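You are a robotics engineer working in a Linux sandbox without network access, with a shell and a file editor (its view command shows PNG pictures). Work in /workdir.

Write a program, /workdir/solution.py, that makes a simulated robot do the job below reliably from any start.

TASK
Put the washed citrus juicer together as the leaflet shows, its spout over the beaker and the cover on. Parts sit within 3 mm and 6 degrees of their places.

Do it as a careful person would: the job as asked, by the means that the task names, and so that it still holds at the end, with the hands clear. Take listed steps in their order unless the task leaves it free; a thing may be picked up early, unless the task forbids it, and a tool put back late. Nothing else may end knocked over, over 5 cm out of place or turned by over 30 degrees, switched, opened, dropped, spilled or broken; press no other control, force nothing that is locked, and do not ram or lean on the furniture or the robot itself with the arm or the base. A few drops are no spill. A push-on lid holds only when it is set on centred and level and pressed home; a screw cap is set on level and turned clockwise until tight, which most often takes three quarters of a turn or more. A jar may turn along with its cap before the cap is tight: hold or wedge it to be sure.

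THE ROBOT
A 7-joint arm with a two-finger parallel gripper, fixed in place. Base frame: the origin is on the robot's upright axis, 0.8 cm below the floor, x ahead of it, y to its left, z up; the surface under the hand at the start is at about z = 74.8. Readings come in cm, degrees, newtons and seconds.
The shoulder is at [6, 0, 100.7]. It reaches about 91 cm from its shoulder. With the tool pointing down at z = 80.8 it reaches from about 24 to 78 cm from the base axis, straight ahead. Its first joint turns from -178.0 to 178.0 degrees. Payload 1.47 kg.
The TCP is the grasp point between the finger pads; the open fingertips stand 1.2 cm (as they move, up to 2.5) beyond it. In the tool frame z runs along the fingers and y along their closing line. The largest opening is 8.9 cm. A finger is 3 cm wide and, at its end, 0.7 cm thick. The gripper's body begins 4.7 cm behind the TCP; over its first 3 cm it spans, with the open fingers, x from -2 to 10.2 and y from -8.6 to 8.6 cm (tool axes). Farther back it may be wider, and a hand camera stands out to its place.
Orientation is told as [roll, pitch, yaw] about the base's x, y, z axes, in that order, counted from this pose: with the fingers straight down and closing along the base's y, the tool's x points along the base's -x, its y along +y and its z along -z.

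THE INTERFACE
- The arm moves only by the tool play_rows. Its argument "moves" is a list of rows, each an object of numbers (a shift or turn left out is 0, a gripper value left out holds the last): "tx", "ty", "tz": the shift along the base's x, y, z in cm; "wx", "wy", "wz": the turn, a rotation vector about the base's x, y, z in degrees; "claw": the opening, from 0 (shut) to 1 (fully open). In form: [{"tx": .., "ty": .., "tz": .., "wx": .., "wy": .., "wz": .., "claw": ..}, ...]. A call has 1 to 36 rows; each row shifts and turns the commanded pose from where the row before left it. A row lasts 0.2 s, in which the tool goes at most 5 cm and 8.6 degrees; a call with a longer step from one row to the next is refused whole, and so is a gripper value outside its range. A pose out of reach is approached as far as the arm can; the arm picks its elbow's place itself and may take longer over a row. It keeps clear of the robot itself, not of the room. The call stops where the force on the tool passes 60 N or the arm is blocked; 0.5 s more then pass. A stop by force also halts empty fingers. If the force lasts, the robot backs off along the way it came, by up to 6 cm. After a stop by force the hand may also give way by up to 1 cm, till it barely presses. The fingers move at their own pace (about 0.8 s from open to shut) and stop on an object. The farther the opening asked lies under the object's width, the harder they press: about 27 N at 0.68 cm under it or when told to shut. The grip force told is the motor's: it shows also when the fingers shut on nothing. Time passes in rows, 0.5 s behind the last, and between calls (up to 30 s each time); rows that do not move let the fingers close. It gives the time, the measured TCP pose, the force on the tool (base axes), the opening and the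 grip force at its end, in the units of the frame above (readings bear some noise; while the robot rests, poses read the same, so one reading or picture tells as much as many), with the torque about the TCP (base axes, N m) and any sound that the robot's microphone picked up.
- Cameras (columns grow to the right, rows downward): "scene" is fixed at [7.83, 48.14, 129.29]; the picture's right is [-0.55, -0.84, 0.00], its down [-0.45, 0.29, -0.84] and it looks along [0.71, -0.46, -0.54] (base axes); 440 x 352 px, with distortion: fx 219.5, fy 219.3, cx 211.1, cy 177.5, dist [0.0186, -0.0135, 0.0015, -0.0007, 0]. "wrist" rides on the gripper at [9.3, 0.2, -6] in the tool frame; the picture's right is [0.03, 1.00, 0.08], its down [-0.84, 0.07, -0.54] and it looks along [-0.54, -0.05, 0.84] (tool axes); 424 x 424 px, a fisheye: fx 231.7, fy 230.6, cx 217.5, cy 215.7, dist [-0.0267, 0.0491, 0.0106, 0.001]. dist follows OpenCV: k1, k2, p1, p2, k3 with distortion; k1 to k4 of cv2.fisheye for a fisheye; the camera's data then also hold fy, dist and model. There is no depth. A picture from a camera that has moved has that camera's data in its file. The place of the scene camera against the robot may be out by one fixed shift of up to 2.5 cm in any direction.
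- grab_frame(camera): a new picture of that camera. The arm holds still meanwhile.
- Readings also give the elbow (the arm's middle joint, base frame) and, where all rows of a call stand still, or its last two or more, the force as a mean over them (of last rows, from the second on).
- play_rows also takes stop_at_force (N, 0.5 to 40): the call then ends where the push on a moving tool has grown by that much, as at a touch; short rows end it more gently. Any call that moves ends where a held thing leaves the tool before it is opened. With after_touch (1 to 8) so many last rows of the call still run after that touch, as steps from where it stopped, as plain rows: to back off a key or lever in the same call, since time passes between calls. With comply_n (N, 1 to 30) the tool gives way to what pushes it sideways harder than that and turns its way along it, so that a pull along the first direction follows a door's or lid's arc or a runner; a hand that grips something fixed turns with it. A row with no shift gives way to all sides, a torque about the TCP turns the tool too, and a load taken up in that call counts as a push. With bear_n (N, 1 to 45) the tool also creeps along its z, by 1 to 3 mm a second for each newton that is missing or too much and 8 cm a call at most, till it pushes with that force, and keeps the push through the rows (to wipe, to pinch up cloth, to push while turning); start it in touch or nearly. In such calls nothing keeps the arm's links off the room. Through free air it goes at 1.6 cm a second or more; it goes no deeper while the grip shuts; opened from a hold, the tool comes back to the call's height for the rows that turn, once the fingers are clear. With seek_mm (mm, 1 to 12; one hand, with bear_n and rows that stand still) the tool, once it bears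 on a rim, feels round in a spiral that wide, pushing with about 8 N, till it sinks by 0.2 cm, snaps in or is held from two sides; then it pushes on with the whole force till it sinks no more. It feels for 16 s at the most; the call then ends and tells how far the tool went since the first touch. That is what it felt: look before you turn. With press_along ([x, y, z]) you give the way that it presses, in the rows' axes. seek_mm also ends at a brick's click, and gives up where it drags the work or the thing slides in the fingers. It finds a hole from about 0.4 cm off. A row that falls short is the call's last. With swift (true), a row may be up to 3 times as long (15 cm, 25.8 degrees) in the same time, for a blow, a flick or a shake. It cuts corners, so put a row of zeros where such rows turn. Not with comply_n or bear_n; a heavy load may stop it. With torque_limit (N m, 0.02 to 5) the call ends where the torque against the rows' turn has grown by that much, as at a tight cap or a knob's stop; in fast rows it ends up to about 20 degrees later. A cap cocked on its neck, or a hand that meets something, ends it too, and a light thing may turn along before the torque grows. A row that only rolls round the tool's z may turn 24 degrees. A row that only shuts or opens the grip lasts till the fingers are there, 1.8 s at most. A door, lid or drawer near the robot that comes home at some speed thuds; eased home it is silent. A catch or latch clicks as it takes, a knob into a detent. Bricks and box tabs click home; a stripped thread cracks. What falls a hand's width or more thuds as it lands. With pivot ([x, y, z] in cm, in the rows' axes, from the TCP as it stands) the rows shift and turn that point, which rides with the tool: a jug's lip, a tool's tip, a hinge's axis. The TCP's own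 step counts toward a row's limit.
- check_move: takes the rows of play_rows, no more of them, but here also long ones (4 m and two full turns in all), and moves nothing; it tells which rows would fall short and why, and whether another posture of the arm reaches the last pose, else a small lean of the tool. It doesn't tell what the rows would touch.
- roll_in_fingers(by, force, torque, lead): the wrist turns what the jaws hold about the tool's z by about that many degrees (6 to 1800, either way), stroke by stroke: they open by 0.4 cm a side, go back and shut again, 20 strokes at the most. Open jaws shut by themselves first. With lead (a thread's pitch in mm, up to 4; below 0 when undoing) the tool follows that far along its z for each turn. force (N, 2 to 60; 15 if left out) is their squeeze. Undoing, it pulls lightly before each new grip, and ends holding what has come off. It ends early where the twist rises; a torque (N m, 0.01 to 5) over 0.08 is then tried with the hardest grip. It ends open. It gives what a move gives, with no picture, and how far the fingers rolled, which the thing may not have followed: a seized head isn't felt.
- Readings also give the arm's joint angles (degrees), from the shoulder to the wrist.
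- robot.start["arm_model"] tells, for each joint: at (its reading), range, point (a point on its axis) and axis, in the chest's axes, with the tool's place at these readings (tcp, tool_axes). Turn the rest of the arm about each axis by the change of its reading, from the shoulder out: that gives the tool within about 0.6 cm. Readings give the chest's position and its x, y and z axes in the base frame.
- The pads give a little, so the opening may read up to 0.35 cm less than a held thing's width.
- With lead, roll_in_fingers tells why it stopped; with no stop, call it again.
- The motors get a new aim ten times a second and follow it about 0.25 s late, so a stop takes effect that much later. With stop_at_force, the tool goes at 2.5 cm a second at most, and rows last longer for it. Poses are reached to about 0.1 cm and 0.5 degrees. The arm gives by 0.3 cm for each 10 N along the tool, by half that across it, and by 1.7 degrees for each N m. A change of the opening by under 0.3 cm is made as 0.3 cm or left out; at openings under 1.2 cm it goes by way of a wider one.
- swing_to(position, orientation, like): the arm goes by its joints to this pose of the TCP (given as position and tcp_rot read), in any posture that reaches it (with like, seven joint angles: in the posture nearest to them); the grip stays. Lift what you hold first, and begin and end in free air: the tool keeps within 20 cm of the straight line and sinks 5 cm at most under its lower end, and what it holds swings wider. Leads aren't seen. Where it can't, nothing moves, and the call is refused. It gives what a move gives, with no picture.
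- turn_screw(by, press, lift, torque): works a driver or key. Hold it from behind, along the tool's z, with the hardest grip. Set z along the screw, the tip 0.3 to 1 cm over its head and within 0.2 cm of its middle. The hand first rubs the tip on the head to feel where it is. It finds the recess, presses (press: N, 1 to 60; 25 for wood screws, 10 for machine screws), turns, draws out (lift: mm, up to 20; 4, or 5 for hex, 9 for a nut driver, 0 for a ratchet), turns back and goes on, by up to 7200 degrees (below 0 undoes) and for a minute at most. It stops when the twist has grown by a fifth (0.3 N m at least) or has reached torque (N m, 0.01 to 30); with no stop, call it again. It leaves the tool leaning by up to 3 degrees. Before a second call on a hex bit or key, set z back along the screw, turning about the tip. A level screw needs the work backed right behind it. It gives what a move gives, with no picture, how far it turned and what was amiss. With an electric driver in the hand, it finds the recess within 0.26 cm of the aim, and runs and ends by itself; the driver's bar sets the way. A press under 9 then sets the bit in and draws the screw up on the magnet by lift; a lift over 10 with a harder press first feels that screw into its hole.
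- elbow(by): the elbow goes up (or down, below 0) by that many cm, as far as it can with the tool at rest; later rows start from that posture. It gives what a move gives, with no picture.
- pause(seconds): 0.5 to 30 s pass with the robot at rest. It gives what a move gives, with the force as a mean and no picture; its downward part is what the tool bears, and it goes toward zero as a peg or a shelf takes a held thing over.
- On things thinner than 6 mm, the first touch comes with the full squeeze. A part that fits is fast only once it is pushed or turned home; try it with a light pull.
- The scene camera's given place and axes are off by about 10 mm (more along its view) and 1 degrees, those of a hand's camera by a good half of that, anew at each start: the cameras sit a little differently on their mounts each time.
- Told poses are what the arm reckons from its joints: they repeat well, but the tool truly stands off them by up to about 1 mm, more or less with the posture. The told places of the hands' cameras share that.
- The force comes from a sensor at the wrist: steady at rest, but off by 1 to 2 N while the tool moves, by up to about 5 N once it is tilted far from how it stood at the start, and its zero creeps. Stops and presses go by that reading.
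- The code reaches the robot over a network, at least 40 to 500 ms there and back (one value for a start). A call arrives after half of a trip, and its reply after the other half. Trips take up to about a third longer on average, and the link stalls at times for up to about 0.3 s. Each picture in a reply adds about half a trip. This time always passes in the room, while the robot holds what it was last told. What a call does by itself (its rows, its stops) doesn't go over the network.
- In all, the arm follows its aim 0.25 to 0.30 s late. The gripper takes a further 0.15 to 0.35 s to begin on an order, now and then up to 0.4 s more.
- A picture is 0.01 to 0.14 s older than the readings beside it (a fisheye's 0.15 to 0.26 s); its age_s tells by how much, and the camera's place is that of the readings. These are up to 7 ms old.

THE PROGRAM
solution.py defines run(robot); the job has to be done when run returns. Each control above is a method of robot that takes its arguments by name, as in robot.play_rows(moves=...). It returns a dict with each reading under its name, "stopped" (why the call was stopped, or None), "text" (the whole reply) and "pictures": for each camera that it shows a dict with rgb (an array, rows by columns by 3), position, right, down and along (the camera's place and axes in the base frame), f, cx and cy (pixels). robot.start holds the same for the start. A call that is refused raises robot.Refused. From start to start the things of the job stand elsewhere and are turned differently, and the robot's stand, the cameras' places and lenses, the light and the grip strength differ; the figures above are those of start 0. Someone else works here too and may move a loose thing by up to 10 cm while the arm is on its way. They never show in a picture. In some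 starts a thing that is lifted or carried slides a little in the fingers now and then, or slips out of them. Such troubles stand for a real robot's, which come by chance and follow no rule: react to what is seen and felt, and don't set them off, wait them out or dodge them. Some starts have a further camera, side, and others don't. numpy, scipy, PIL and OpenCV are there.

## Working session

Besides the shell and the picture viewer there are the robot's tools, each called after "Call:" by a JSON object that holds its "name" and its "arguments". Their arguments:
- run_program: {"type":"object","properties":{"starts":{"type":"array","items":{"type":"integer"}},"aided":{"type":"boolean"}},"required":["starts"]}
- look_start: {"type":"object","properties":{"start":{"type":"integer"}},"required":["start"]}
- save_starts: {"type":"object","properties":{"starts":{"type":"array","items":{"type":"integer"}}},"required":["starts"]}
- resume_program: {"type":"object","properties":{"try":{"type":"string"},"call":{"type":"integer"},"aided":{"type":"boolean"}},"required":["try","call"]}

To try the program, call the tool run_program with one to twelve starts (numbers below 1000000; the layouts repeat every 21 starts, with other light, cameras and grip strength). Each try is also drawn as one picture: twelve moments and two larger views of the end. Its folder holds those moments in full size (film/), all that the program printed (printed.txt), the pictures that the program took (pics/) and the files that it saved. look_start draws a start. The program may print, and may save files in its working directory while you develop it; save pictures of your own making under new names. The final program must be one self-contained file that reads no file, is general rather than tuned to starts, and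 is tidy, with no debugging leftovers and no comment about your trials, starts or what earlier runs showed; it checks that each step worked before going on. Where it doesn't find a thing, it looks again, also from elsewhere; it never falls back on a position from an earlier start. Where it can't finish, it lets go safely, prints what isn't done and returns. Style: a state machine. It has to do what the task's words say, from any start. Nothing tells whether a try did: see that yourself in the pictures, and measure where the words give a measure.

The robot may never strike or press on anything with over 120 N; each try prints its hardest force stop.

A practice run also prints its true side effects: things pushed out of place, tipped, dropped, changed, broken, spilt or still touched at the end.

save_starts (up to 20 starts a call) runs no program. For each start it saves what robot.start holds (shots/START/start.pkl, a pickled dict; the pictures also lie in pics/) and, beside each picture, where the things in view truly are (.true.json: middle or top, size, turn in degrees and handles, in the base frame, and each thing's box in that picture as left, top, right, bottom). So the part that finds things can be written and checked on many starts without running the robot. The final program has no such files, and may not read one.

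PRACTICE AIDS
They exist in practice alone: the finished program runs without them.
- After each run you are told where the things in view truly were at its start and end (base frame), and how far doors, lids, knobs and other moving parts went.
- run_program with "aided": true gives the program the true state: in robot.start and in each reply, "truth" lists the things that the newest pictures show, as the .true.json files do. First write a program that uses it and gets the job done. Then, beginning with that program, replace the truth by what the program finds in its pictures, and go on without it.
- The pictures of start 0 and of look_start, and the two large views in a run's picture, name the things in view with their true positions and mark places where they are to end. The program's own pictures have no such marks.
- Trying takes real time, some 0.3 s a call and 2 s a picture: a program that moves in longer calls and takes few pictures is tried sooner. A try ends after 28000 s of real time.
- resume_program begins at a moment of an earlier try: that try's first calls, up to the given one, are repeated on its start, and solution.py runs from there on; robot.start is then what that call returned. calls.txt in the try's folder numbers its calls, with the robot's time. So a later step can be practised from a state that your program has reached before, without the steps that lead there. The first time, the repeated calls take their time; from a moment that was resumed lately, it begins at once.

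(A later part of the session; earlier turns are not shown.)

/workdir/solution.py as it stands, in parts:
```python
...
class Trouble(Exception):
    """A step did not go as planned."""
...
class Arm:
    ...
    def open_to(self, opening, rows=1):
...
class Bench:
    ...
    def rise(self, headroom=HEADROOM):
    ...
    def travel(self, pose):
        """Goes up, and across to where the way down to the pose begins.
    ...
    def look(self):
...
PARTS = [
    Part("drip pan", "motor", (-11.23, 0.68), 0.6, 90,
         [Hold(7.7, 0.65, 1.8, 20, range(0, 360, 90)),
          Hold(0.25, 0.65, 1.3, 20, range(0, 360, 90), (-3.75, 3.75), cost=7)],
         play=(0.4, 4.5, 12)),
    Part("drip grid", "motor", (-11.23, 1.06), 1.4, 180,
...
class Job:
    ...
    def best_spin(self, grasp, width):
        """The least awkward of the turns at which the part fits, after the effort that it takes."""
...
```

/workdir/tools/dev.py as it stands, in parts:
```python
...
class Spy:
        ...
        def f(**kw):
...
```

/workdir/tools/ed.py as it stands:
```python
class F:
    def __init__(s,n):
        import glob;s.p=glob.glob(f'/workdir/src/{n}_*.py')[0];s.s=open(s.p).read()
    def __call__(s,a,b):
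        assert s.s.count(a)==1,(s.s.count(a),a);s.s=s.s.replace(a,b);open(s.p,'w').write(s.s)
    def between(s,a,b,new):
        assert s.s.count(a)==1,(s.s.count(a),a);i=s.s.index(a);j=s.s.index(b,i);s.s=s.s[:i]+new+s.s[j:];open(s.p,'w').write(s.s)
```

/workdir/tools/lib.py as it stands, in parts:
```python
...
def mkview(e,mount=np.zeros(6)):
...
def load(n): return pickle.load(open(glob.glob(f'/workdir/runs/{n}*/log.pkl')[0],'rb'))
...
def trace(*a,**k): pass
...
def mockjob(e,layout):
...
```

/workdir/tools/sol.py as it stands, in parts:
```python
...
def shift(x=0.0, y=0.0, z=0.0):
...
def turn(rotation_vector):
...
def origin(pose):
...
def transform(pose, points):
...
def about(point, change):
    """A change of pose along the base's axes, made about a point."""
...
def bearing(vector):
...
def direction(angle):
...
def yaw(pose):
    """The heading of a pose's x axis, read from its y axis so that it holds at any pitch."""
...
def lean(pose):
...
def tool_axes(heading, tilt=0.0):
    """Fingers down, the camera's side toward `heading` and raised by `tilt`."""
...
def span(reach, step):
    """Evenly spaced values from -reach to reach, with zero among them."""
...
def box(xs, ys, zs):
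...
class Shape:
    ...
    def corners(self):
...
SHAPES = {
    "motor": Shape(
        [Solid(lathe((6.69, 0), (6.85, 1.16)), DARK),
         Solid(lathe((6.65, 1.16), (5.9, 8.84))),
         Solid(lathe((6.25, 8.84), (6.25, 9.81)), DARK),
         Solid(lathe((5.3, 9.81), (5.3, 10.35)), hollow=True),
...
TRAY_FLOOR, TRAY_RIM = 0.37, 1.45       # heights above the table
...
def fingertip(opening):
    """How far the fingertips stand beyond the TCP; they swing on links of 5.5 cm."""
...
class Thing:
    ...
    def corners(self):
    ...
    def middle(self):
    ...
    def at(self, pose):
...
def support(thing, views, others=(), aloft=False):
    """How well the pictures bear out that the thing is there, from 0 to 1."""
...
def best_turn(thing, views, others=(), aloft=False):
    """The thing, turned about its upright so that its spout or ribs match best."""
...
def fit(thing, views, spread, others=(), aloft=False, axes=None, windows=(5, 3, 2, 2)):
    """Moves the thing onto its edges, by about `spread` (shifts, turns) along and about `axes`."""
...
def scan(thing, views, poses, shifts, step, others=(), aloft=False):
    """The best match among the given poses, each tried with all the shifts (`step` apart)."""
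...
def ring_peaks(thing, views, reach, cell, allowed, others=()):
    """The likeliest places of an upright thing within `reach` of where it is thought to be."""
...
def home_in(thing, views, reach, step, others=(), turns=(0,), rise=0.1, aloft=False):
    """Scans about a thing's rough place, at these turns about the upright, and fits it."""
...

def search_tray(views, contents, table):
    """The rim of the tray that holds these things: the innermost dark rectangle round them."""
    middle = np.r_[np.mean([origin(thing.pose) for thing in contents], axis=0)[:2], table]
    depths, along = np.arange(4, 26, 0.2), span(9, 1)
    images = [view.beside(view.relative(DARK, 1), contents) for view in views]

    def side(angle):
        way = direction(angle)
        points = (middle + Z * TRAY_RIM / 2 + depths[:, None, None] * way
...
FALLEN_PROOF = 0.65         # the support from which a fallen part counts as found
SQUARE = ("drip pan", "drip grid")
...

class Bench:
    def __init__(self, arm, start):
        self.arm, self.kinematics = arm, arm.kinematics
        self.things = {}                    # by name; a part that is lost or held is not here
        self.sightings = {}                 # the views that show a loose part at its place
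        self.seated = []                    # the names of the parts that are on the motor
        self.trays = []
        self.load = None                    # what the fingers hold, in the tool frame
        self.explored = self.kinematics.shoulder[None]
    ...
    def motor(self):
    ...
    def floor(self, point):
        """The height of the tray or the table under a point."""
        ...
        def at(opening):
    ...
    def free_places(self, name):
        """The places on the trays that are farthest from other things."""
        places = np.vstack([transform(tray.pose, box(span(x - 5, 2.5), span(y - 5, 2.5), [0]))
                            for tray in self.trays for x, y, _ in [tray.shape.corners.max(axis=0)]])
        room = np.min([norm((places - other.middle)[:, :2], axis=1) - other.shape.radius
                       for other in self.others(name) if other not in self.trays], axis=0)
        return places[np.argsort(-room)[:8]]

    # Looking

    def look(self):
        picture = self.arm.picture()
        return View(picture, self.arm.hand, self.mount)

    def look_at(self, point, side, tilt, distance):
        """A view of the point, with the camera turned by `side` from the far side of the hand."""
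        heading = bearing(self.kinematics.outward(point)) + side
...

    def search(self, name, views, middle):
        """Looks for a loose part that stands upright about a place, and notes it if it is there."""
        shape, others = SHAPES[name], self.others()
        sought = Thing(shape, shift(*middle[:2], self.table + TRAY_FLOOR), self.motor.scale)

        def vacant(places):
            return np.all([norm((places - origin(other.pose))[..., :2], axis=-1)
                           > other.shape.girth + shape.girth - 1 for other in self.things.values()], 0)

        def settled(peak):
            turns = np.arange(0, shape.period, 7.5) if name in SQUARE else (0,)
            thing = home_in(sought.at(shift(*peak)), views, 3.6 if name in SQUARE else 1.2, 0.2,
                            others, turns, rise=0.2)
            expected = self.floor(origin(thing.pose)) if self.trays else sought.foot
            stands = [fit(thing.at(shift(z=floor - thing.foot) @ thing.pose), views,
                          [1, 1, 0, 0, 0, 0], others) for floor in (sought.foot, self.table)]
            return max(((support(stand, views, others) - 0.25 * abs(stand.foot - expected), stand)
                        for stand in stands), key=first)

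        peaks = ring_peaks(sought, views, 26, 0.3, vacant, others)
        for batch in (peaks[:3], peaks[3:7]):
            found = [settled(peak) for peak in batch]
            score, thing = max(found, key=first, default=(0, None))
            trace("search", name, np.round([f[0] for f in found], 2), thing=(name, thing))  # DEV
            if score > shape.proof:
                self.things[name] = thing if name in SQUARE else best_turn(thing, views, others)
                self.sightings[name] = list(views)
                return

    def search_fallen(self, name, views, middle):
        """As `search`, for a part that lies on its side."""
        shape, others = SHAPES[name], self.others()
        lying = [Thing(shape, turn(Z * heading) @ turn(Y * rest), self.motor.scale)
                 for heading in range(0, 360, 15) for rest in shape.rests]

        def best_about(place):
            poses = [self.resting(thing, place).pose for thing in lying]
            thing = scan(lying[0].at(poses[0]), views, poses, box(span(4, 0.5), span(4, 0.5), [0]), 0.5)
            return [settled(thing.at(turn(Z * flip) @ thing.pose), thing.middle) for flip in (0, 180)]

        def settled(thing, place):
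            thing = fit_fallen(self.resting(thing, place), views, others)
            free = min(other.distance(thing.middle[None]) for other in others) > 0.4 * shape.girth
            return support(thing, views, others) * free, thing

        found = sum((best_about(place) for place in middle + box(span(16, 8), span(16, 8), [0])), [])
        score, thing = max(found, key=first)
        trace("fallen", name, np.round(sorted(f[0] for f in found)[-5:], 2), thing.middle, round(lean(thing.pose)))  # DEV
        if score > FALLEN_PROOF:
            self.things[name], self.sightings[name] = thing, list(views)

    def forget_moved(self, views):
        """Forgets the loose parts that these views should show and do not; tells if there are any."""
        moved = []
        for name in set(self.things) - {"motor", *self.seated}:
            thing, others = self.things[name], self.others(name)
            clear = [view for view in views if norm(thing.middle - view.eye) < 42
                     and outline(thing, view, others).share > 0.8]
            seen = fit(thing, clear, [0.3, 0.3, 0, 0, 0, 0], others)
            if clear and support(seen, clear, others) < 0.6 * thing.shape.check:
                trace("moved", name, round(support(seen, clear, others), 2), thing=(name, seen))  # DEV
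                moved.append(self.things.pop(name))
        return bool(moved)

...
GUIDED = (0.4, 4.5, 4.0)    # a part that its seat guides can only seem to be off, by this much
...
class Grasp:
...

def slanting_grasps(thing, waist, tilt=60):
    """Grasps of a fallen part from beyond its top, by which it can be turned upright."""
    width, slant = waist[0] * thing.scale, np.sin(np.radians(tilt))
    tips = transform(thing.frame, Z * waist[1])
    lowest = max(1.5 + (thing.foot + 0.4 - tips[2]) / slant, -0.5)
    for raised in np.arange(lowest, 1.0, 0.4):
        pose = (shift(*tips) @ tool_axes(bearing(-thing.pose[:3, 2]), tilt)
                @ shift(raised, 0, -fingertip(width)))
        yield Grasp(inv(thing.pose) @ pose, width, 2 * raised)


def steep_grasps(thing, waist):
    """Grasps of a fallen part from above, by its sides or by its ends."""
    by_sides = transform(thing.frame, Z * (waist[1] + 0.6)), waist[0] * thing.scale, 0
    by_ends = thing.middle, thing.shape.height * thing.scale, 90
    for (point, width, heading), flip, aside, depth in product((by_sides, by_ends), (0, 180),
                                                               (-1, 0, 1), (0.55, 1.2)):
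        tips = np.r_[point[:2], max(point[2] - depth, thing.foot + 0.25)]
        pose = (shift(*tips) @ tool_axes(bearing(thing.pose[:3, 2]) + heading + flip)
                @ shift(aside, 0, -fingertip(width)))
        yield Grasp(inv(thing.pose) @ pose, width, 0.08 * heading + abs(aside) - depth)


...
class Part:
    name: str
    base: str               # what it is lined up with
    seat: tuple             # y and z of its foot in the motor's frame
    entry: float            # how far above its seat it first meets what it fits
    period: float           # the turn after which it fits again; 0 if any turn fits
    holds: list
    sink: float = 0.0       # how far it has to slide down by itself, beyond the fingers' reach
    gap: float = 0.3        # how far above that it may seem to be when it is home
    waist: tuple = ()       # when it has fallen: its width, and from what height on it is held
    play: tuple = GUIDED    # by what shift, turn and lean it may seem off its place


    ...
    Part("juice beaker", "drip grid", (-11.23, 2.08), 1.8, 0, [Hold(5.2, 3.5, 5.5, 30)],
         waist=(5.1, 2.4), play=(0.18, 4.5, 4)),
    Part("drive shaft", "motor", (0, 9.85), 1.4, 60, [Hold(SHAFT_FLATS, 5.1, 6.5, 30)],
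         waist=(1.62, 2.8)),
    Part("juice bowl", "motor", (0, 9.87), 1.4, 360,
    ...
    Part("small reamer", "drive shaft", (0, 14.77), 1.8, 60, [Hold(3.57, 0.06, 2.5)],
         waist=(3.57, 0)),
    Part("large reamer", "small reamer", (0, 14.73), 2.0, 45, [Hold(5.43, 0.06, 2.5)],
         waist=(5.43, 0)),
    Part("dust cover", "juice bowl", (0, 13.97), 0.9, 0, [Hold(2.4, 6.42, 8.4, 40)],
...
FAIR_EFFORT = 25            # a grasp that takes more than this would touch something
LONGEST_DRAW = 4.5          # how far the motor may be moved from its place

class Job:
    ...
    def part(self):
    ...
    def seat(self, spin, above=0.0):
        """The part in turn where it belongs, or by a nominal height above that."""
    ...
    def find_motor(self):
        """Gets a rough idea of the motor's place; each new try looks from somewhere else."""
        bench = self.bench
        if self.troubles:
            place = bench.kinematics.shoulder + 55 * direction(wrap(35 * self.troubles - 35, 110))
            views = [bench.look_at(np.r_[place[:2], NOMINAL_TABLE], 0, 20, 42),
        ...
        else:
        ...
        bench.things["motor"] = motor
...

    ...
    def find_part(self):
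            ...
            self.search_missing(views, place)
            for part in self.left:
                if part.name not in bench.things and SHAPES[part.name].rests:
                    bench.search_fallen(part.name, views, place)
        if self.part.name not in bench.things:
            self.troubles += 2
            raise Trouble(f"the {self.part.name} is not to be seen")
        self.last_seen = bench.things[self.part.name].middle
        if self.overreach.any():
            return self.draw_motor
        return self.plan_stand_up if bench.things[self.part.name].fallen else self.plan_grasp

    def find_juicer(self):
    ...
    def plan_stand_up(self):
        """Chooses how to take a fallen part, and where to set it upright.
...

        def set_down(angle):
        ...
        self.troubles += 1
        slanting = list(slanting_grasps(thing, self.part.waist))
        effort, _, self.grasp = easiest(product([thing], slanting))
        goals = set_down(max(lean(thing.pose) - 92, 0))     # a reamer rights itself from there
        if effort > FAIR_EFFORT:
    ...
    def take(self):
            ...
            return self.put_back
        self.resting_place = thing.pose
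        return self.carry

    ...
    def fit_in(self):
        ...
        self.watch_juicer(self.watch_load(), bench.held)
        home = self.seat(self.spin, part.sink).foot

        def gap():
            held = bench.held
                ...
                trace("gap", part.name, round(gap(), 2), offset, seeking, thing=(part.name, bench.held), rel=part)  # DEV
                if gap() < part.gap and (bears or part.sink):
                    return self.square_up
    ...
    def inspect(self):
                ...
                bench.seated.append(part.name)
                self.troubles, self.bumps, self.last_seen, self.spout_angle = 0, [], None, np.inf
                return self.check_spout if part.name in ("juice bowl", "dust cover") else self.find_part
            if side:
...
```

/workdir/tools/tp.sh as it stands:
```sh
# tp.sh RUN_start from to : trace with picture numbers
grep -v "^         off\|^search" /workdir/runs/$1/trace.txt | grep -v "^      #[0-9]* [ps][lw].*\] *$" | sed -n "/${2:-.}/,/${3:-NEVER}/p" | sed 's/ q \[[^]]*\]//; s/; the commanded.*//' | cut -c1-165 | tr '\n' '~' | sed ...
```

```bash
cd /workdir && sh tools/tp.sh 040_start157 "STATE plan_grasp drip pan" "STATE square_up" 190 | grep -v "  off" | grep -v "^      #" | head -26
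```

```text
STATE plan_grasp drip pan
plan drip pan 9.3 tilt 0 width 7.7 8.9
STATE approach drip pan
[11] track drip pan 0.76 [ 0.   -0.06  0.  ] | err [ 0.14 -0.12  0.05] tool [ 0.08 -0.17] yaw 0.3 tilt 0/0
STATE take drip pan
[12] track drip pan 0.76 [-0.07  0.04  0.  ] | err [ 0.08 -0.08  0.05] tool [ 0.06 -0.09] yaw -0.2 tilt 0/0
[13] track drip pan 0.7 [-0.02  0.03  0.  ] | err [ 0.05 -0.06  0.05] tool [ 0.04 -0.06] yaw 0.1 tilt 0/0
width drip pan 0.07
STATE carry drip pan
[14] load [0.63 0.64 0.73] [ 0.06 -0.01  0.  ] | err [ 0.1  -0.01 -0.02] tool [-0.01 -0.1 ] yaw -1.2 tilt 2/0
[15] load [0.73 0.74 0.77] [ 0.   -0.02  0.  ] | err [ 0.04 -0.03  0.2 ] tool [ 0.03 -0.03] yaw -0.9 tilt 0/2
STATE fit_in drip pan
[16] load [0.7  0.7  0.72] [-0.01 -0.05  0.  ] | err [ 0.01 -0.15  0.18] tool [0.15 0.02] yaw -0.9 tilt 0/2
gap drip pan 0.76 [0. 0. 0.] False | err [ 0.07 -0.12  0.11] tool [ 0.13 -0.04] yaw -0.9 tilt 0/2 | TRUE rel [  0.1  -11.08   1.39] yaw 1.0
gap drip pan 0.34 [0. 0. 0.] True | err [ 0.04 -0.08  0.24] tool [ 0.08 -0.01] yaw -0.6 tilt 2/4 | TRUE rel [  0.01 -11.22   0.79] yaw 0.0
gap drip pan 0.74 [0.   0.25 0.  ] False | err [-0.01 -0.07  0.1 ] tool [0.07 0.03] yaw -1.4 tilt 0/2 | TRUE rel [  0.07 -10.83   1.39] yaw 3.0
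gap drip pan 0.25 [0.   0.25 0.  ] True | err [ 0.05 -0.09  0.18] tool [ 0.09 -0.02] yaw -1.1 tilt 1/3 | TRUE rel [  0.14 -11.04   0.79] yaw 0.0
STATE square_up drip pan
```

```bash
cd /workdir/tools && cat > /tmp/e1.py <<'EOF'
from ed import F
c=F('c');e=F('e');f=F('f')
# fit_in: a part that has sunk by its whole entry
f('''        home = self.seat(self.spin, part.sink).foot

        def gap():''','''        home, gaps = self.seat(self.spin, part.sink).foot, []

        def gap():''')
f('''                if gap() < part.gap and (bears or part.sink):''','''                gaps.append(gap())
                has_sunk = max(gaps) - gaps[-1] > part.entry - 0.25
                if gaps[-1] < part.gap + 0.3 * has_sunk and (bears or part.sink):''')
# askew
c('''def search_tray(''','''def home_in_askew(thing, views, others, turns):
    """As `home_in`, for a thing that may be tilted."""
    thing = home_in(thing, views, 3.6, 0.3, others, turns, rise=0.5, aloft=True)
    tilts = [Z * 0] + [tilt * direction(angle) for tilt in (9, 18) for angle in range(0, 360, 45)]
    thing = scan(thing, views, [about(thing.middle, turn(tilt)) @ thing.pose for tilt in tilts],
                 box(*[span(0.75, 0.25)] * 3), 0.25, others, aloft=True)
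    return fit(thing, views, [1, 1, 1, 8, 8, 5], others, aloft=True, axes=shift(*thing.middle))


def search_tray(''')
e.between('''    def search(self, name, views, middle):''','''    def search_fallen(''','''    def likely_places(self, name, views, middle):
        """A loose part, upright on a tray, at the likeliest vacant places about a point."""
        shape = SHAPES[name]
        sought = Thing(shape, shift(*middle[:2], self.table + TRAY_FLOOR), self.motor.scale)

        def vacant(places):
            return np.all([norm((places - origin(other.pose))[..., :2], axis=-1)
                           > other.shape.girth + shape.girth - 1 for other in self.things.values()], 0)

        peaks = ring_peaks(sought, views, 26, 0.3, vacant, self.others())
        return [sought.at(shift(*peak)) for peak in peaks]

    def note_best(self, name, found, views, proof):
        """Notes the best of the scored guesses at a part if it is good enough, and tells so."""
        score, thing = max(found, key=first, default=(0, None))
        trace("search", name, np.round(sorted(f[0] for f in found)[::-1][:5], 2), thing=(name, thing))  # DEV
        if score > proof:
            self.things[name] = thing if name in SQUARE else best_turn(thing, views, self.others())
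            self.sightings[name] = list(views)
        return score > proof

    def search(self, name, views, middle):
        """Looks for a loose part that stands upright about a place; tells whether it is there."""
        others, guesses = self.others(), self.likely_places(name, views, middle)

        def settled(guess):
            thing = home_in(guess, views, 3.6 if name in SQUARE else 1.2, 0.2, others,
                            trial_turns(name), rise=0.2)
            expected = self.floor(origin(thing.pose)) if self.trays else guess.foot
            stands = [fit(thing.at(shift(z=floor - thing.foot) @ thing.pose), views,
                          [1, 1, 0, 0, 0, 0], others) for floor in (guess.foot, self.table)]
            return max(((support(stand, views, others) - 0.25 * abs(stand.foot - expected), stand)
                        for stand in stands), key=first)

        return any(self.note_best(name, list(map(settled, batch)), views, SHAPES[name].proof)
                   for batch in (guesses[:3], guesses[3:7]))

    def search_askew(self, name, views, middle, seat):
        """As `search`, for a part that has landed on an edge of something, or over its seat."""
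        others, guesses = self.others(), self.likely_places(name, views, middle)[:3]
        starts = [(guess, 0.7) for guess in guesses]
        if norm((seat.middle - middle)[:2]) < 15:
            starts += [(seat, height) for height in range(4)]
        found = [home_in_askew(start.at(shift(z=height) @ start.pose), views, others, trial_turns(name))
                 for start, height in starts]
        return self.note_best(name, [(support(thing, views, others, aloft=True), thing) for thing in found],
                              views, SHAPES[name].proof)

''')
e.between('''        score, thing = max(found, key=first)
        trace("fallen"''','''    def forget_moved''','''        return self.note_best(name, found, views, FALLEN_PROOF)

''')
e('''class Bench:''','''def trial_turns(name):
    """The turns at which a search tries a part."""
    return np.arange(0, SHAPES[name].period, 7.5) if name in SQUARE else (0,)


class Bench:''')
e.between('''        """The places on the trays that are farthest''','''    # Looking''','''        """The places on the trays where there is room for a part."""
        places = np.vstack([transform(tray.pose, box(span(x - 5, 3), span(y - 5, 3), [0]))
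                            for tray in self.trays for x, y, _ in [tray.shape.corners.max(axis=0)]])
        room = np.min([norm((places - other.middle)[:, :2], axis=1) - other.shape.radius
                       for other in self.others(name, "motor") if other not in self.trays], axis=0)
        return places[room > 5]

''')
f('''            for part in self.left:
                if part.name not in bench.things and SHAPES[part.name].rests:
                    bench.search_fallen(part.name, views, place)
''','''            for part in self.left:
                if part.name not in bench.things and SHAPES[part.name].rests:
                    bench.search_fallen(part.name, views, place)
            if self.part.name not in bench.things and self.resting_place is not None:
                bench.search_askew(self.part.name, views, place, self.seat(self.spin))
''')
f('''        self.last_seen = bench.things[self.part.name].middle
        if self.overreach.any():
            return self.draw_motor
        return self.plan_stand_up if bench.things[self.part.name].fallen else self.plan_grasp
''','''        thing = bench.things[self.part.name]
        self.last_seen = thing.middle
        if self.overreach.any():
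            return self.draw_motor
        if lost and norm(thing.middle - self.seat(0).middle) < 0.45 and lean(thing.pose) < 4:
            return self.inspect
        return self.plan_stand_up if thing.fallen else self.plan_grasp
''')
f('''        bench = self.bench
        for place in ([] if self.last_seen''','''        bench = self.bench
        lost = self.part.name not in bench.things
        for place in ([] if self.last_seen''')
f('''        self.resting_place = thing.pose
        return self.carry''','''        if self.resting_place is None or lean(thing.pose) < 0.1 and thing.foot < bench.table + 0.5:
            self.resting_place = thing.pose
        return self.carry''')
f('''                self.troubles, self.bumps, self.last_seen, self.spout_angle = 0, [], None, np.inf
''','''                self.troubles, self.bumps, self.spout_angle = 0, [], np.inf
                self.last_seen = self.resting_place = None
''')
# stand-up
f.between('''def slanting_grasps(''','''def steep_grasps''','''def slanting_grasps(thing, waist, tilt):
    """Grasps of a fallen part from beyond its top, by which it can be turned upright."""
    width, slant = waist[0] * thing.scale, np.sin(np.radians(tilt))
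    tips = transform(thing.frame, Z * waist[1])
    tips[2] -= np.clip(tips[2] - thing.foot - 1.7, 0, 0.6)
    lowest = max(1.5 + (thing.foot + 0.33 - tips[2]) / slant, -0.5)
    for raised in np.arange(lowest, 1.1, 0.4):
        pose = (shift(*tips) @ tool_axes(bearing(-thing.pose[:3, 2]), tilt)
                @ shift(raised, 0, -fingertip(width)))
        yield Grasp(inv(thing.pose) @ pose, width, 2 * raised)


''')
f('''        slanting = list(slanting_grasps(thing, self.part.waist))
''','''        tilt = np.clip(lean(thing.pose) - self.part.steady - BACKWARD_TILT, 25, 60)
        slanting = list(slanting_grasps(thing, self.part.waist, tilt))
''')
f('''set_down(max(lean(thing.pose) - 92, 0))     # a reamer rights itself from there''','''set_down(self.part.steady)''')
f('''    play: tuple = GUIDED ''','''    steady: float = 0.0     # the lean from which it rights itself
    play: tuple = GUIDED ''')
f("waist=(5.1, 2.4), ","waist=(5.1, 2.4), steady=18, ")
f("waist=(1.62, 2.8)","waist=(1.62, 2.8), steady=2")
f("waist=(3.57, 0)","waist=(3.57, 0), steady=40")
f("waist=(5.43, 0)","waist=(5.43, 0), steady=40")
f('''LONGEST_DRAW =''','''BACKWARD_TILT = 31          # how far the tool may tilt to the camera's side just over a tray
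LONGEST_DRAW =''')
EOF
PYTHONPATH=. python3 /tmp/e1.py && cd .. && cat > /tmp/t3.py <<'EOF'
import sys;sys.path.insert(0,'/workdir/tools')
from lib import *
sol.trace=lambda *a,**k:print(*a,*[(k['thing'][1].middle,round(lean(k['thing'][1].pose)),round(yaw(k['thing'][1].pose))) for _ in k])
L=load('040_start155');j=mockjob(L[44],155);b=j.bench
views=[mkview(e,b.mount) for e in L[42:45]]
t=time.time();b.search_fallen('juice beaker',views,np.array([40.7,56.5,76]));print(time.time()-t)
j.plan_stand_up();print(time.time()-t)
b.things['juice beaker']=b.things['juice beaker'].at(j.resting_place);j.plan_stand_up();print(time.time()-t)
L=load('040_start151');j=mockjob(L[27],151);b=j.bench
views=[mkview(e,b.mount) for e in L[25:28]]
t=time.time();b.search_askew('drip grid',views,np.array([51,11,76]),j.seat(0));print(time.time()-t,L[27]['truth']['drip grid'])
EOF
OMP_NUM_THREADS=1 python3 /tmp/t3.py
```

```text
search juice beaker [0.71 0.52 0.5  0.41 0.4 ] (array([43.71, 54.81, 77.47]), 87, -29)
4.733691453933716
stand juice beaker 0.5 0.3 tilt 0 width 5.4 7.4 [38.71 54.21 77.47] 23
5.55817174911499
stand juice beaker 2.1 0.6 tilt 38 width 5.4 7.4 [38.62 49.97 78.52] 108
6.028761625289917
search drip grid [0.92 0.92 0.92 0.79 0.27] (array([50.75, 11.21, 77.2 ]), 1, -138)
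4.976546049118042 {'name': 'drip grid', 'centre': [50.7, 11.3, 77.4], 'size': [6.9, 6.9, 2.6], 'yaw': 42.0, 'tilt': 0, 'foot_top_z': [76.1, 78.7]}
```

```bash
cd /workdir/tools && cat > /tmp/e1.py <<'EOF'
from ed import F
f=F('f')
f("bench.things and self.resting_place is not None:","bench.things and (self.resting_place is not None or self.troubles > 2):")
EOF
PYTHONPATH=. python3 /tmp/e1.py; cat > exp2.py <<'EOF'

# ---- experiment: let parts drop, to practise the recovery ----
RealJob=Job
class Job(RealJob):
    def __init__(s,r):
        RealJob.__init__(s,r);rng=np.random.default_rng(int(r.start['pictures']['wrist']['rgb'].sum())+SEED)
        s.drops={PARTS[i].name:rng.choice([0,0.5,1],p=[.35,.15,.5]) for i in rng.choice(9,NDROP,replace=False,p=np.array(WEIGHT)/sum(WEIGHT))};s.fell=None
    def carry(s):
        n=s.part.name
        if n not in s.drops:return RealJob.carry(s)
        b=s.bench;k=s.drops.pop(n);b.rise();s.spin=s.best_spin(inv(b.load.pose),s.grasp.width)[1]
        P=s.seat(s.spin).pose@inv(b.load.pose)
        if k:b.travel(shift(*(origin(s.arm.pose)-origin(P))[:2]*(1-k))@P)
        s.arm.open_to(s.arm.opening+1.2);b.look();trace('dropped',n,k,SPY.truth[n]);raise Trouble('DROP '+n)
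    def inspect(s):
        n=s.part.name;r=RealJob.inspect(s);trace('UPRIGHT done',n)
        return r if s.drops or n=='juice bowl' else None
EOF
cat > mk2.sh <<'EOF'
cd /workdir; (cat src/[a-z]_*.py tools/dev.py; echo "SEED=$1;NDROP=$2;WEIGHT=[$3]"; cat tools/exp2.py) > solution.py; python3 -c "import solution"; rm -f trace.txt
EOF
cat > fl.sh <<'EOF'
for d in /workdir/runs/$1*; do echo "== $d"; sed -n '/^dropped/,$p' $d/trace.txt | grep -E "^(stand|dropped|UPRIGHT|GAVE|TROUBLE)" | grep -v "DROP" | sed "s/{'name': '[a-z ]*', //; s/'size.*'yaw'/yaw/; s/, 'foot.*}//; s/'//g; s/it found no way.*/NOWAY/; s/TROUBLE/T/; s/UPRIGHT //" | cut -c1-120 | uniq -c | sed 's/^ *1 //; s/^ *//' | awk '/^done/{if(p)next;p=1;print;next}{p=0;print}' ; done
EOF
sh mk2.sh 0 4 1,1,1,0.6,1.3,1.3,1.3,1.5,2
```

```text
(no output)
```

Call:
{"name": "run_program", "arguments": {"starts": [159,160,161,162,163,164,165,166,168,169], "aided": true}}

```text
start 159: the program ran to its end; ended at 524 s after 306 calls; force stops 0; side effects: none; picture: runs/041_start159/film.png
truly, at the start (base frame, cm): juicer motor middle [51.8, 44.4, 79.6], turned -19.0 degrees; drip pan middle [32.6, 51.8, 75.2], turned 43.0 degrees; drip grid middle [22.6, 57.9, 75.7], turned 8.0 degrees; juice beaker middle [68.3, 32.9, 77.3], turned 23.0 degrees; drive shaft middle [61.3, 21.8, 77.8], turned 159.0 degrees; juice bowl middle [33.2, 66.1, 76.8], turned 52.0 degrees; pulp strainer middle [73.3, 13.7, 75.2], turned -24.0 degrees; small reamer middle [65.8, 26.3, 76.0], turned -49.0 degrees; large reamer middle [40.5, 56.6, 76.8], turned -86.0 degrees; dust cover middle [78.9, 27.1, 78.4], turned -7.0 degrees
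truly, at the end (base frame, cm): juicer motor middle [51.8, 44.4, 79.6], turned -19.0 degrees; drip pan middle [49.6, 37.8, 75.6], turned -109.0 degrees; drip grid middle [49.5, 37.8, 76.4], turned -19.0 degrees; juice beaker middle [49.5, 37.8, 79.1], turned 94.0 degrees; drive shaft middle [53.3, 48.5, 87.4], turned 101.0 degrees; juice bowl middle [52.6, 46.7, 86.5], turned -19.0 degrees; pulp strainer middle [53.2, 48.5, 86.3], turned 6.0 degrees; small reamer middle [59.7, 37.8, 75.7], turned -79.0 degrees; large reamer middle [40.5, 56.6, 76.8], turned -86.0 degrees; dust cover middle [78.9, 27.1, 78.4], turned -7.0 degrees; parts tray middle [32.9, 61.2, 74.6], turned -34.0 degrees
carry: DROP drip grid
carry: DROP pulp strainer
carry: DROP small reamer
plan_grasp: there is no way to take the small reamer
plan_grasp: there is no way to take the small reamer
plan_grasp: there is no way to take the small reamer
plan_grasp: there is no way to take the small reamer
plan_grasp: there is no way to take the small reamer
plan_grasp: there is no way to take the small reamer
plan_grasp: there is no way to take the small reamer
plan_grasp: there is no way to take the small reamer
Not done: small reamer, large reamer, dust cover

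start 160: the program ran to its end; ended at 585 s after 275 calls; force stops 0; side effects: none; picture: runs/041_start160/film.png
truly, at the start (base frame, cm): juicer motor middle [56.2, -8.3, 79.4], turned 78.0 degrees; drip pan middle [58.5, 14.9, 74.6], turned -9.0 degrees; drip grid middle [52.8, 28.0, 75.1], turned -148.0 degrees; juice beaker middle [67.8, 14.5, 76.9], turned -147.0 degrees; drive shaft middle [57.9, -31.3, 77.4], turned -136.0 degrees; juice bowl middle [66.6, 29.8, 76.4], turned 19.0 degrees; pulp strainer middle [60.1, -41.7, 74.7], turned -31.0 degrees; small reamer middle [63.6, -26.5, 75.5], turned -141.0 degrees; large reamer middle [72.5, -27.5, 76.4], turned -164.0 degrees; dust cover middle [74.4, -42.3, 78.1], turned -8.0 degrees
truly, at the end (base frame, cm): juicer motor middle [56.2, -8.3, 79.4], turned 78.0 degrees; drip pan middle [63.6, -9.9, 75.0], turned -12.0 degrees; drip grid middle [63.6, -10.0, 76.0], turned -102.0 degrees; juice beaker middle [63.7, -10.0, 78.8], turned 114.0 degrees; drive shaft middle [51.6, -7.3, 87.8], turned -102.0 degrees; juice bowl middle [53.8, -7.7, 86.7], turned 79.0 degrees; pulp strainer middle [51.8, -7.4, 86.6], turned -35.0 degrees; small reamer middle [63.6, -26.5, 75.5], turned -141.0 degrees; large reamer middle [72.5, -27.5, 76.4], turned -164.0 degrees; dust cover middle [74.4, -42.3, 78.1], turned -8.0 degrees
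carry: DROP juice bowl
carry: DROP pulp strainer
plan_grasp: there is no way to take the pulp strainer
plan_grasp: there is no way to take the pulp strainer
plan_grasp: there is no way to take the pulp strainer
plan_grasp: there is no way to take the pulp strainer
plan_grasp: there is no way to take the pulp strainer
plan_grasp: there is no way to take the pulp strainer
plan_grasp: there is no way to take the pulp strainer
plan_grasp: there is no way to take the pulp strainer
Not done: pulp strainer, small reamer, large reamer, dust cover

start 161: the program ran to its end; ended at 814 s after 425 calls; force stops 0; side effects: none; picture: runs/041_start161/film.png
truly, at the start (base frame, cm): juicer motor middle [63.9, 0.8, 80.1], turned 128.0 degrees; drip pan middle [56.5, 26.7, 75.5], turned 177.0 degrees; drip grid middle [52.7, 38.2, 76.0], turned 153.0 degrees; juice beaker middle [65.2, 23.9, 77.7], turned -68.0 degrees; drive shaft middle [57.1, -25.5, 78.2], turned -94.0 degrees; juice bowl middle [68.9, 36.7, 77.2], turned -167.0 degrees; pulp strainer middle [62.6, -39.3, 75.5], turned -170.0 degrees; small reamer middle [63.3, -26.6, 76.4], turned -4.0 degrees; large reamer middle [73.1, -24.2, 77.2], turned -8.0 degrees; dust cover middle [76.8, -38.0, 78.8], turned -8.0 degrees; parts tray middle [69.5, -32.5, 74.9], turned -84.0 degrees
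truly, at the end (base frame, cm): juicer motor middle [63.9, 1.1, 80.1], turned 129.0 degrees; drip pan middle [69.6, 5.5, 75.9], turned -141.0 degrees; drip grid middle [69.6, 5.6, 76.8], turned -52.0 degrees; juice beaker middle [69.7, 5.6, 79.6], turned -64.0 degrees; juice bowl middle [62.0, -0.3, 87.2], turned 129.0 degrees; pulp strainer middle [60.4, -1.5, 87.1], turned -123.0 degrees; large reamer middle [60.5, -1.6, 92.3], turned 37.0 degrees; dust cover middle [60.4, -1.5, 93.2], turned 24.0 degrees; parts tray middle [69.8, -32.4, 74.9], turned -85.0 degrees
take: the drip pan is not where it was
carry: DROP drip grid
carry: DROP drive shaft
carry: DROP pulp strainer
take: the pulp strainer is not where it was
carry: DROP dust cover
Not done: the spout does not stand straight over the beaker

start 162: the program ran to its end; ended at 680 s after 391 calls; force stops 0; side effects: none; picture: runs/041_start162/film.png
truly, at the start (base frame, cm): juicer motor middle [39.6, 36.8, 78.6], turned -73.0 degrees; drip pan middle [24.4, 64.5, 74.3], turned -139.0 degrees; drip grid middle [30.9, 54.3, 74.8], turned 140.0 degrees; juice beaker middle [39.3, 57.8, 76.4], turned 113.0 degrees; drive shaft middle [56.2, 18.9, 76.8], turned -68.0 degrees; juice bowl middle [37.1, 72.6, 75.9], turned -4.0 degrees; pulp strainer middle [65.9, 9.7, 74.3], turned 136.0 degrees; small reamer middle [65.9, 23.1, 75.1], turned 70.0 degrees; large reamer middle [70.8, 28.1, 75.9], turned 177.0 degrees; dust cover middle [80.4, 21.5, 77.4], turned -40.0 degrees; parts tray middle [33.1, 65.5, 73.8], turned -49.0 degrees
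truly, at the end (base frame, cm): juicer motor middle [39.6, 36.8, 78.6], turned -73.0 degrees; drip pan middle [33.1, 34.8, 74.6], turned 107.0 degrees; drip grid middle [33.1, 34.7, 75.5], turned -73.0 degrees; juice beaker middle [33.1, 34.8, 78.1], turned 100.0 degrees; juice bowl middle [41.8, 37.5, 85.3], turned -72.0 degrees; pulp strainer middle [43.6, 38.1, 85.2], turned -178.0 degrees; large reamer middle [43.7, 38.1, 90.2], turned 107.0 degrees; dust cover middle [43.7, 38.1, 91.0], turned -25.0 degrees; parts tray middle [71.3, 19.6, 73.8], turned -59.0 degrees
carry: DROP drive shaft
carry: DROP juice bowl
carry: DROP large reamer
carry: DROP dust cover
Not done: the spout does not stand straight over the beaker

start 163: the program ran to its end; ended at 586 s after 326 calls; force stops 0; side effects: none; picture: runs/041_start163/film.png
truly, at the start (base frame, cm): juicer motor middle [67.0, 6.2, 79.4], turned 19.0 degrees; drip pan middle [50.8, 39.1, 74.7], turned 13.0 degrees; drip grid middle [54.4, 27.5, 75.2], turned -143.0 degrees; juice beaker middle [63.9, 26.7, 76.9], turned 89.0 degrees; drive shaft middle [50.8, -15.9, 77.4], turned 125.0 degrees; juice bowl middle [64.3, 42.1, 76.4], turned 83.0 degrees; pulp strainer middle [54.6, -29.1, 74.8], turned 25.0 degrees; small reamer middle [55.1, -17.6, 75.6], turned 60.0 degrees; large reamer middle [66.7, -15.0, 76.4], turned -15.0 degrees; dust cover middle [69.5, -29.1, 78.1], turned 104.0 degrees; parts tray middle [61.6, -24.7, 74.1], turned -85.0 degrees
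truly, at the end (base frame, cm): juicer motor middle [67.0, 6.1, 79.4], turned 19.0 degrees; drip pan middle [69.3, -0.8, 75.1], turned -71.0 degrees; drip grid middle [69.5, -0.8, 76.0], turned 19.0 degrees; juice beaker middle [69.4, -0.8, 78.8], turned -42.0 degrees; juice bowl middle [66.1, 8.5, 86.6], turned 18.0 degrees; pulp strainer middle [65.4, 10.5, 86.4], turned -72.0 degrees; small reamer middle [65.5, 10.5, 91.0], turned -163.0 degrees; large reamer middle [66.7, -15.0, 76.4], turned -15.0 degrees; dust cover middle [69.5, -29.1, 78.1], turned 104.0 degrees; parts tray middle [60.5, 35.1, 74.1], turned -78.0 degrees; teal t-shirt middle [89.5, 24.6, 77.8], its own corners (two of the hem, then the upper outer ends) [[80.1, 23.2, 73.9], [90.4, 26.6, 73.6], [82.1, 11.3, 74.6], [82.2, 30.3, 73.5]], the middle of its top edge [100.7, 21.9, 73.8], 12% lying open
carry: DROP drip pan
carry: DROP juice beaker
carry: DROP pulp strainer
carry: DROP small reamer
Not done: large reamer, dust cover

start 164: the program ran to its end; ended at 681 s after 370 calls; force stops 0; side effects: none; picture: runs/041_start164/film.png
truly, at the start (base frame, cm): juicer motor middle [63.6, -4.3, 79.2], turned -12.0 degrees; drip pan middle [48.5, 30.1, 74.7], turned -4.0 degrees; drip grid middle [46.2, 19.9, 75.2], turned 83.0 degrees; juice beaker middle [55.0, 18.0, 76.8], turned 94.0 degrees; drive shaft middle [53.6, -26.5, 77.3], turned 35.0 degrees; juice bowl middle [72.3, -38.2, 76.4], turned -173.0 degrees; pulp strainer middle [55.6, -43.5, 74.8], turned 143.0 degrees; small reamer middle [59.2, -26.2, 75.6], turned -87.0 degrees; large reamer middle [69.5, -25.9, 76.4], turned 143.0 degrees; dust cover middle [62.8, 29.2, 78.0], turned 65.0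 degrees; parts tray middle [63.8, -35.5, 74.1], turned -83.0 degrees
truly, at the end (base frame, cm): juicer motor middle [63.6, -4.3, 79.2], turned -12.0 degrees; drip pan middle [62.1, -11.4, 75.1], turned -12.0 degrees; drip grid middle [62.2, -11.4, 76.0], turned -12.0 degrees; juice beaker middle [62.1, -11.3, 78.7], turned 112.0 degrees; juice bowl middle [63.9, -1.9, 86.1], turned -13.0 degrees; pulp strainer middle [64.3, 0.0, 86.0], turned -125.0 degrees; large reamer middle [64.4, -0.1, 91.2], turned -53.0 degrees; dust cover middle [64.4, 0.0, 92.0], turned 84.0 degrees; parts tray middle [57.1, 25.7, 74.1], turned -91.0 degrees; citrus juicer leaflet middle [90.4, -26.0, 86.7], turned -85.0 degrees; teal t-shirt middle [87.3, 17.2, 77.8], its own corners (two of the hem, then the upper outer ends) [[78.0, 15.5, 74.0], [88.2, 19.2, 73.6], [80.3, 3.7, 74.6], [79.9, 22.6, 73.6]], the middle of its top edge [98.7, 14.8, 73.9], 12% lying open; parts tray middle [63.8, -35.5, 74.1], turned -83.0 degrees
carry: DROP drip pan
carry: DROP pulp strainer
carry: DROP large reamer
carry: DROP dust cover
Not done: the spout does not stand straight over the beaker

start 165: the program ran to its end; ended at 546 s after 220 calls; force stops 0; side effects: none; picture: runs/041_start165/film.png
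truly, at the start (base frame, cm): juicer motor middle [54.8, -2.9, 80.0], turned 180.0 degrees; drip pan middle [56.0, 32.5, 75.8], turned 143.0 degrees; drip grid middle [51.5, 19.6, 76.2], turned 86.0 degrees; juice beaker middle [62.6, 14.3, 77.8], turned -93.0 degrees; drive shaft middle [49.8, -26.3, 78.3], turned 18.0 degrees; juice bowl middle [67.1, 28.2, 77.3], turned 142.0 degrees; pulp strainer middle [50.7, -40.7, 75.8], turned 163.0 degrees; small reamer middle [55.4, -26.8, 76.6], turned 80.0 degrees; large reamer middle [63.9, -28.1, 77.3], turned 63.0 degrees; dust cover middle [65.4, -39.1, 78.9], turned -71.0 degrees; parts tray middle [62.7, 24.5, 75.2], turned -100.0 degrees
truly, at the end (base frame, cm): juicer motor middle [54.8, -2.9, 80.0], turned 180.0 degrees; drip pan middle [54.4, 21.7, 76.7], turned 27.0 degrees; drip grid middle [51.1, 19.6, 76.2], turned 90.0 degrees; juice beaker middle [62.6, 14.3, 77.8], turned -93.0 degrees; drive shaft middle [49.8, -26.3, 78.3], turned 18.0 degrees; juice bowl middle [67.2, 28.2, 77.3], turned 142.0 degrees; pulp strainer middle [50.7, -40.7, 75.8], turned 163.0 degrees; small reamer middle [55.4, -26.8, 76.6], turned 80.0 degrees; large reamer middle [63.9, -28.1, 77.3], turned 63.0 degrees; dust cover middle [65.4, -39.1, 78.9], turned -71.0 degrees; parts tray middle [59.5, -35.0, 75.2], turned -94.0 degrees
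carry: the hand was stopped on its way across
find_part: the drip pan is not to be seen
find_part: the drip pan is not to be seen
find_part: the drip pan is not to be seen
Not done: drip pan, drip grid, juice beaker, drive shaft, juice bowl, pulp strainer, small reamer, large reamer, dust cover

start 166: the program ran to its end; ended at 908 s after 485 calls; force stops 0; side effects: none; picture: runs/041_start166/film.png
truly, at the start (base frame, cm): juicer motor middle [54.3, -5.1, 79.8], turned -48.0 degrees; drip pan middle [56.6, 21.7, 75.2], turned 125.0 degrees; drip grid middle [58.1, 33.7, 75.7], turned -172.0 degrees; juice beaker middle [63.5, 16.4, 77.4], turned -67.0 degrees; drive shaft middle [46.2, -28.4, 77.9], turned 74.0 degrees; juice bowl middle [69.3, -38.8, 76.9], turned 173.0 degrees; pulp strainer middle [51.5, -39.6, 75.2], turned -172.0 degrees; small reamer middle [53.6, -26.8, 76.1], turned 25.0 degrees; large reamer middle [62.1, -26.9, 76.9], turned 135.0 degrees; dust cover middle [74.3, 26.7, 78.5], turned -116.0 degrees; parts tray middle [66.5, 25.2, 74.6], turned -101.0 degrees
truly, at the end (base frame, cm): juicer motor middle [54.3, -5.1, 79.8], turned -48.0 degrees; drip pan middle [48.8, -9.9, 75.6], turned 42.0 degrees; drip grid middle [48.7, -10.0, 76.5], turned 132.0 degrees; juice beaker middle [48.8, -10.0, 79.3], turned -92.0 degrees; drive shaft middle [57.7, -2.0, 87.9], turned 72.0 degrees; juice bowl middle [56.1, -3.3, 86.9], turned -48.0 degrees; pulp strainer middle [57.6, -2.0, 86.8], turned -134.0 degrees; small reamer middle [57.7, -2.0, 91.3], turned -109.0 degrees; large reamer middle [62.0, -26.3, 76.9], turned 137.0 degrees; dust cover middle [74.3, 26.7, 78.5], turned -116.0 degrees;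 parts tray middle [66.5, 25.2, 74.6], turned -101.0 degrees; parts tray middle [59.7, -35.6, 74.6], turned -85.0 degrees; teal t-shirt middle [93.3, 9.1, 78.2], its own corners (two of the hem, then the upper outer ends) [[83.9, 9.1, 74.4], [94.6, 10.9, 74.0], [84.1, -3.0, 75.1], [87.0, 15.7, 74.0]], the middle of its top edge [104.1, 4.8, 74.3], 12% lying open
carry: DROP drip grid
carry: DROP juice beaker
carry: DROP juice bowl
carry: DROP small reamer
put_back: it found no way there; nothing moved
carry: the small reamer cannot be set down as it is held
carry: the small reamer cannot be set down as it is held
Not done: large reamer, dust cover

start 168: the program ran to its end; ended at 868 s after 509 calls; force stops 0; side effects: none; picture: runs/041_start168/film.png
truly, at the start (base frame, cm): juicer motor middle [47.5, 5.2, 80.4], turned -77.0 degrees; drip pan middle [52.6, 46.3, 76.0], turned -17.0 degrees; drip grid middle [50.5, 33.9, 76.5], turned -163.0 degrees; juice beaker middle [70.9, -13.4, 78.1], turned -11.0 degrees; drive shaft middle [55.8, -14.0, 78.6], turned 106.0 degrees; juice bowl middle [71.1, -26.3, 77.6], turned 171.0 degrees; pulp strainer middle [57.8, -26.8, 76.1], turned 172.0 degrees; small reamer middle [60.0, -15.5, 76.9], turned 142.0 degrees; large reamer middle [60.0, 27.5, 77.6], turned 30.0 degrees; dust cover middle [65.8, 40.3, 79.2], turned -61.0 degrees
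truly, at the end (base frame, cm): juicer motor middle [47.5, 5.2, 80.4], turned -77.0 degrees; drip pan middle [40.9, 3.6, 76.4], turned -167.0 degrees; drip grid middle [41.0, 3.6, 77.3], turned 103.0 degrees; juice beaker middle [41.0, 3.6, 79.9], turned 28.0 degrees; drive shaft middle [51.9, 6.5, 88.2], turned -17.0 degrees; juice bowl middle [48.5, 4.3, 89.7], turned -56.0 degrees; pulp strainer middle [57.9, -26.8, 76.1], turned 172.0 degrees; small reamer middle [60.0, -15.5, 76.9], turned 142.0 degrees; large reamer middle [60.0, 27.5, 77.6], turned 30.0 degrees; dust cover middle [65.8, 40.3, 79.2], turned -61.0 degrees; parts tray middle [64.1, -23.1, 75.5], turned -93.0 degrees
carry: DROP drip pan
take: the juice beaker is not where it was
carry: DROP drive shaft
carry: DROP juice bowl
find_part: the juice bowl is not to be seen
find_part: the juice bowl is not to be seen
find_part: the juice bowl is not to be seen
Not done: juice bowl, pulp strainer, small reamer, large reamer, dust cover

start 169: the program ran to its end; ended at 1077 s after 578 calls; force stops 0; side effects: none; picture: runs/041_start169/film.png
truly, at the start (base frame, cm): juicer motor middle [56.6, -2.2, 78.8], turned -76.0 degrees; drip pan middle [48.1, 19.0, 74.5], turned -46.0 degrees; drip grid middle [45.3, 30.9, 74.9], turned -174.0 degrees; juice beaker middle [56.8, 16.0, 76.5], turned -93.0 degrees; drive shaft middle [46.1, -28.9, 77.0], turned 133.0 degrees; juice bowl middle [63.5, 27.8, 76.1], turned -156.0 degrees; pulp strainer middle [51.0, -41.8, 74.5], turned -97.0 degrees; small reamer middle [54.4, -29.4, 75.3], turned -124.0 degrees; large reamer middle [64.5, -29.2, 76.1], turned 130.0 degrees; dust cover middle [66.1, -43.8, 77.6], turned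 -91.0 degrees; parts tray middle [56.5, 24.0, 73.9], turned -85.0 degrees
truly, at the end (base frame, cm): juicer motor middle [56.6, -2.2, 78.8], turned -76.0 degrees; drip pan middle [50.0, -3.8, 74.8], turned -166.0 degrees; drip grid middle [49.9, -3.7, 75.7], turned 104.0 degrees; juice beaker middle [50.0, -4.0, 78.3], turned -111.0 degrees; drive shaft middle [60.8, -1.1, 86.5], turned 105.0 degrees; juice bowl middle [58.8, -1.5, 85.6], turned -76.0 degrees; pulp strainer middle [60.7, -1.1, 85.5], turned -54.0 degrees; large reamer middle [60.8, -1.2, 90.5], turned 104.0 degrees; dust cover middle [67.4, -14.6, 77.1], turned 66.0 degrees; parts tray middle [58.6, -38.2, 73.9], turned -87.0 degrees
carry: DROP juice beaker
carry: DROP juice bowl
carry: DROP large reamer
carry: DROP dust cover
find_part: the dust cover is not to be seen
find_part: the dust cover is not to be seen
find_part: the dust cover is not to be seen
Not done: dust cover
```

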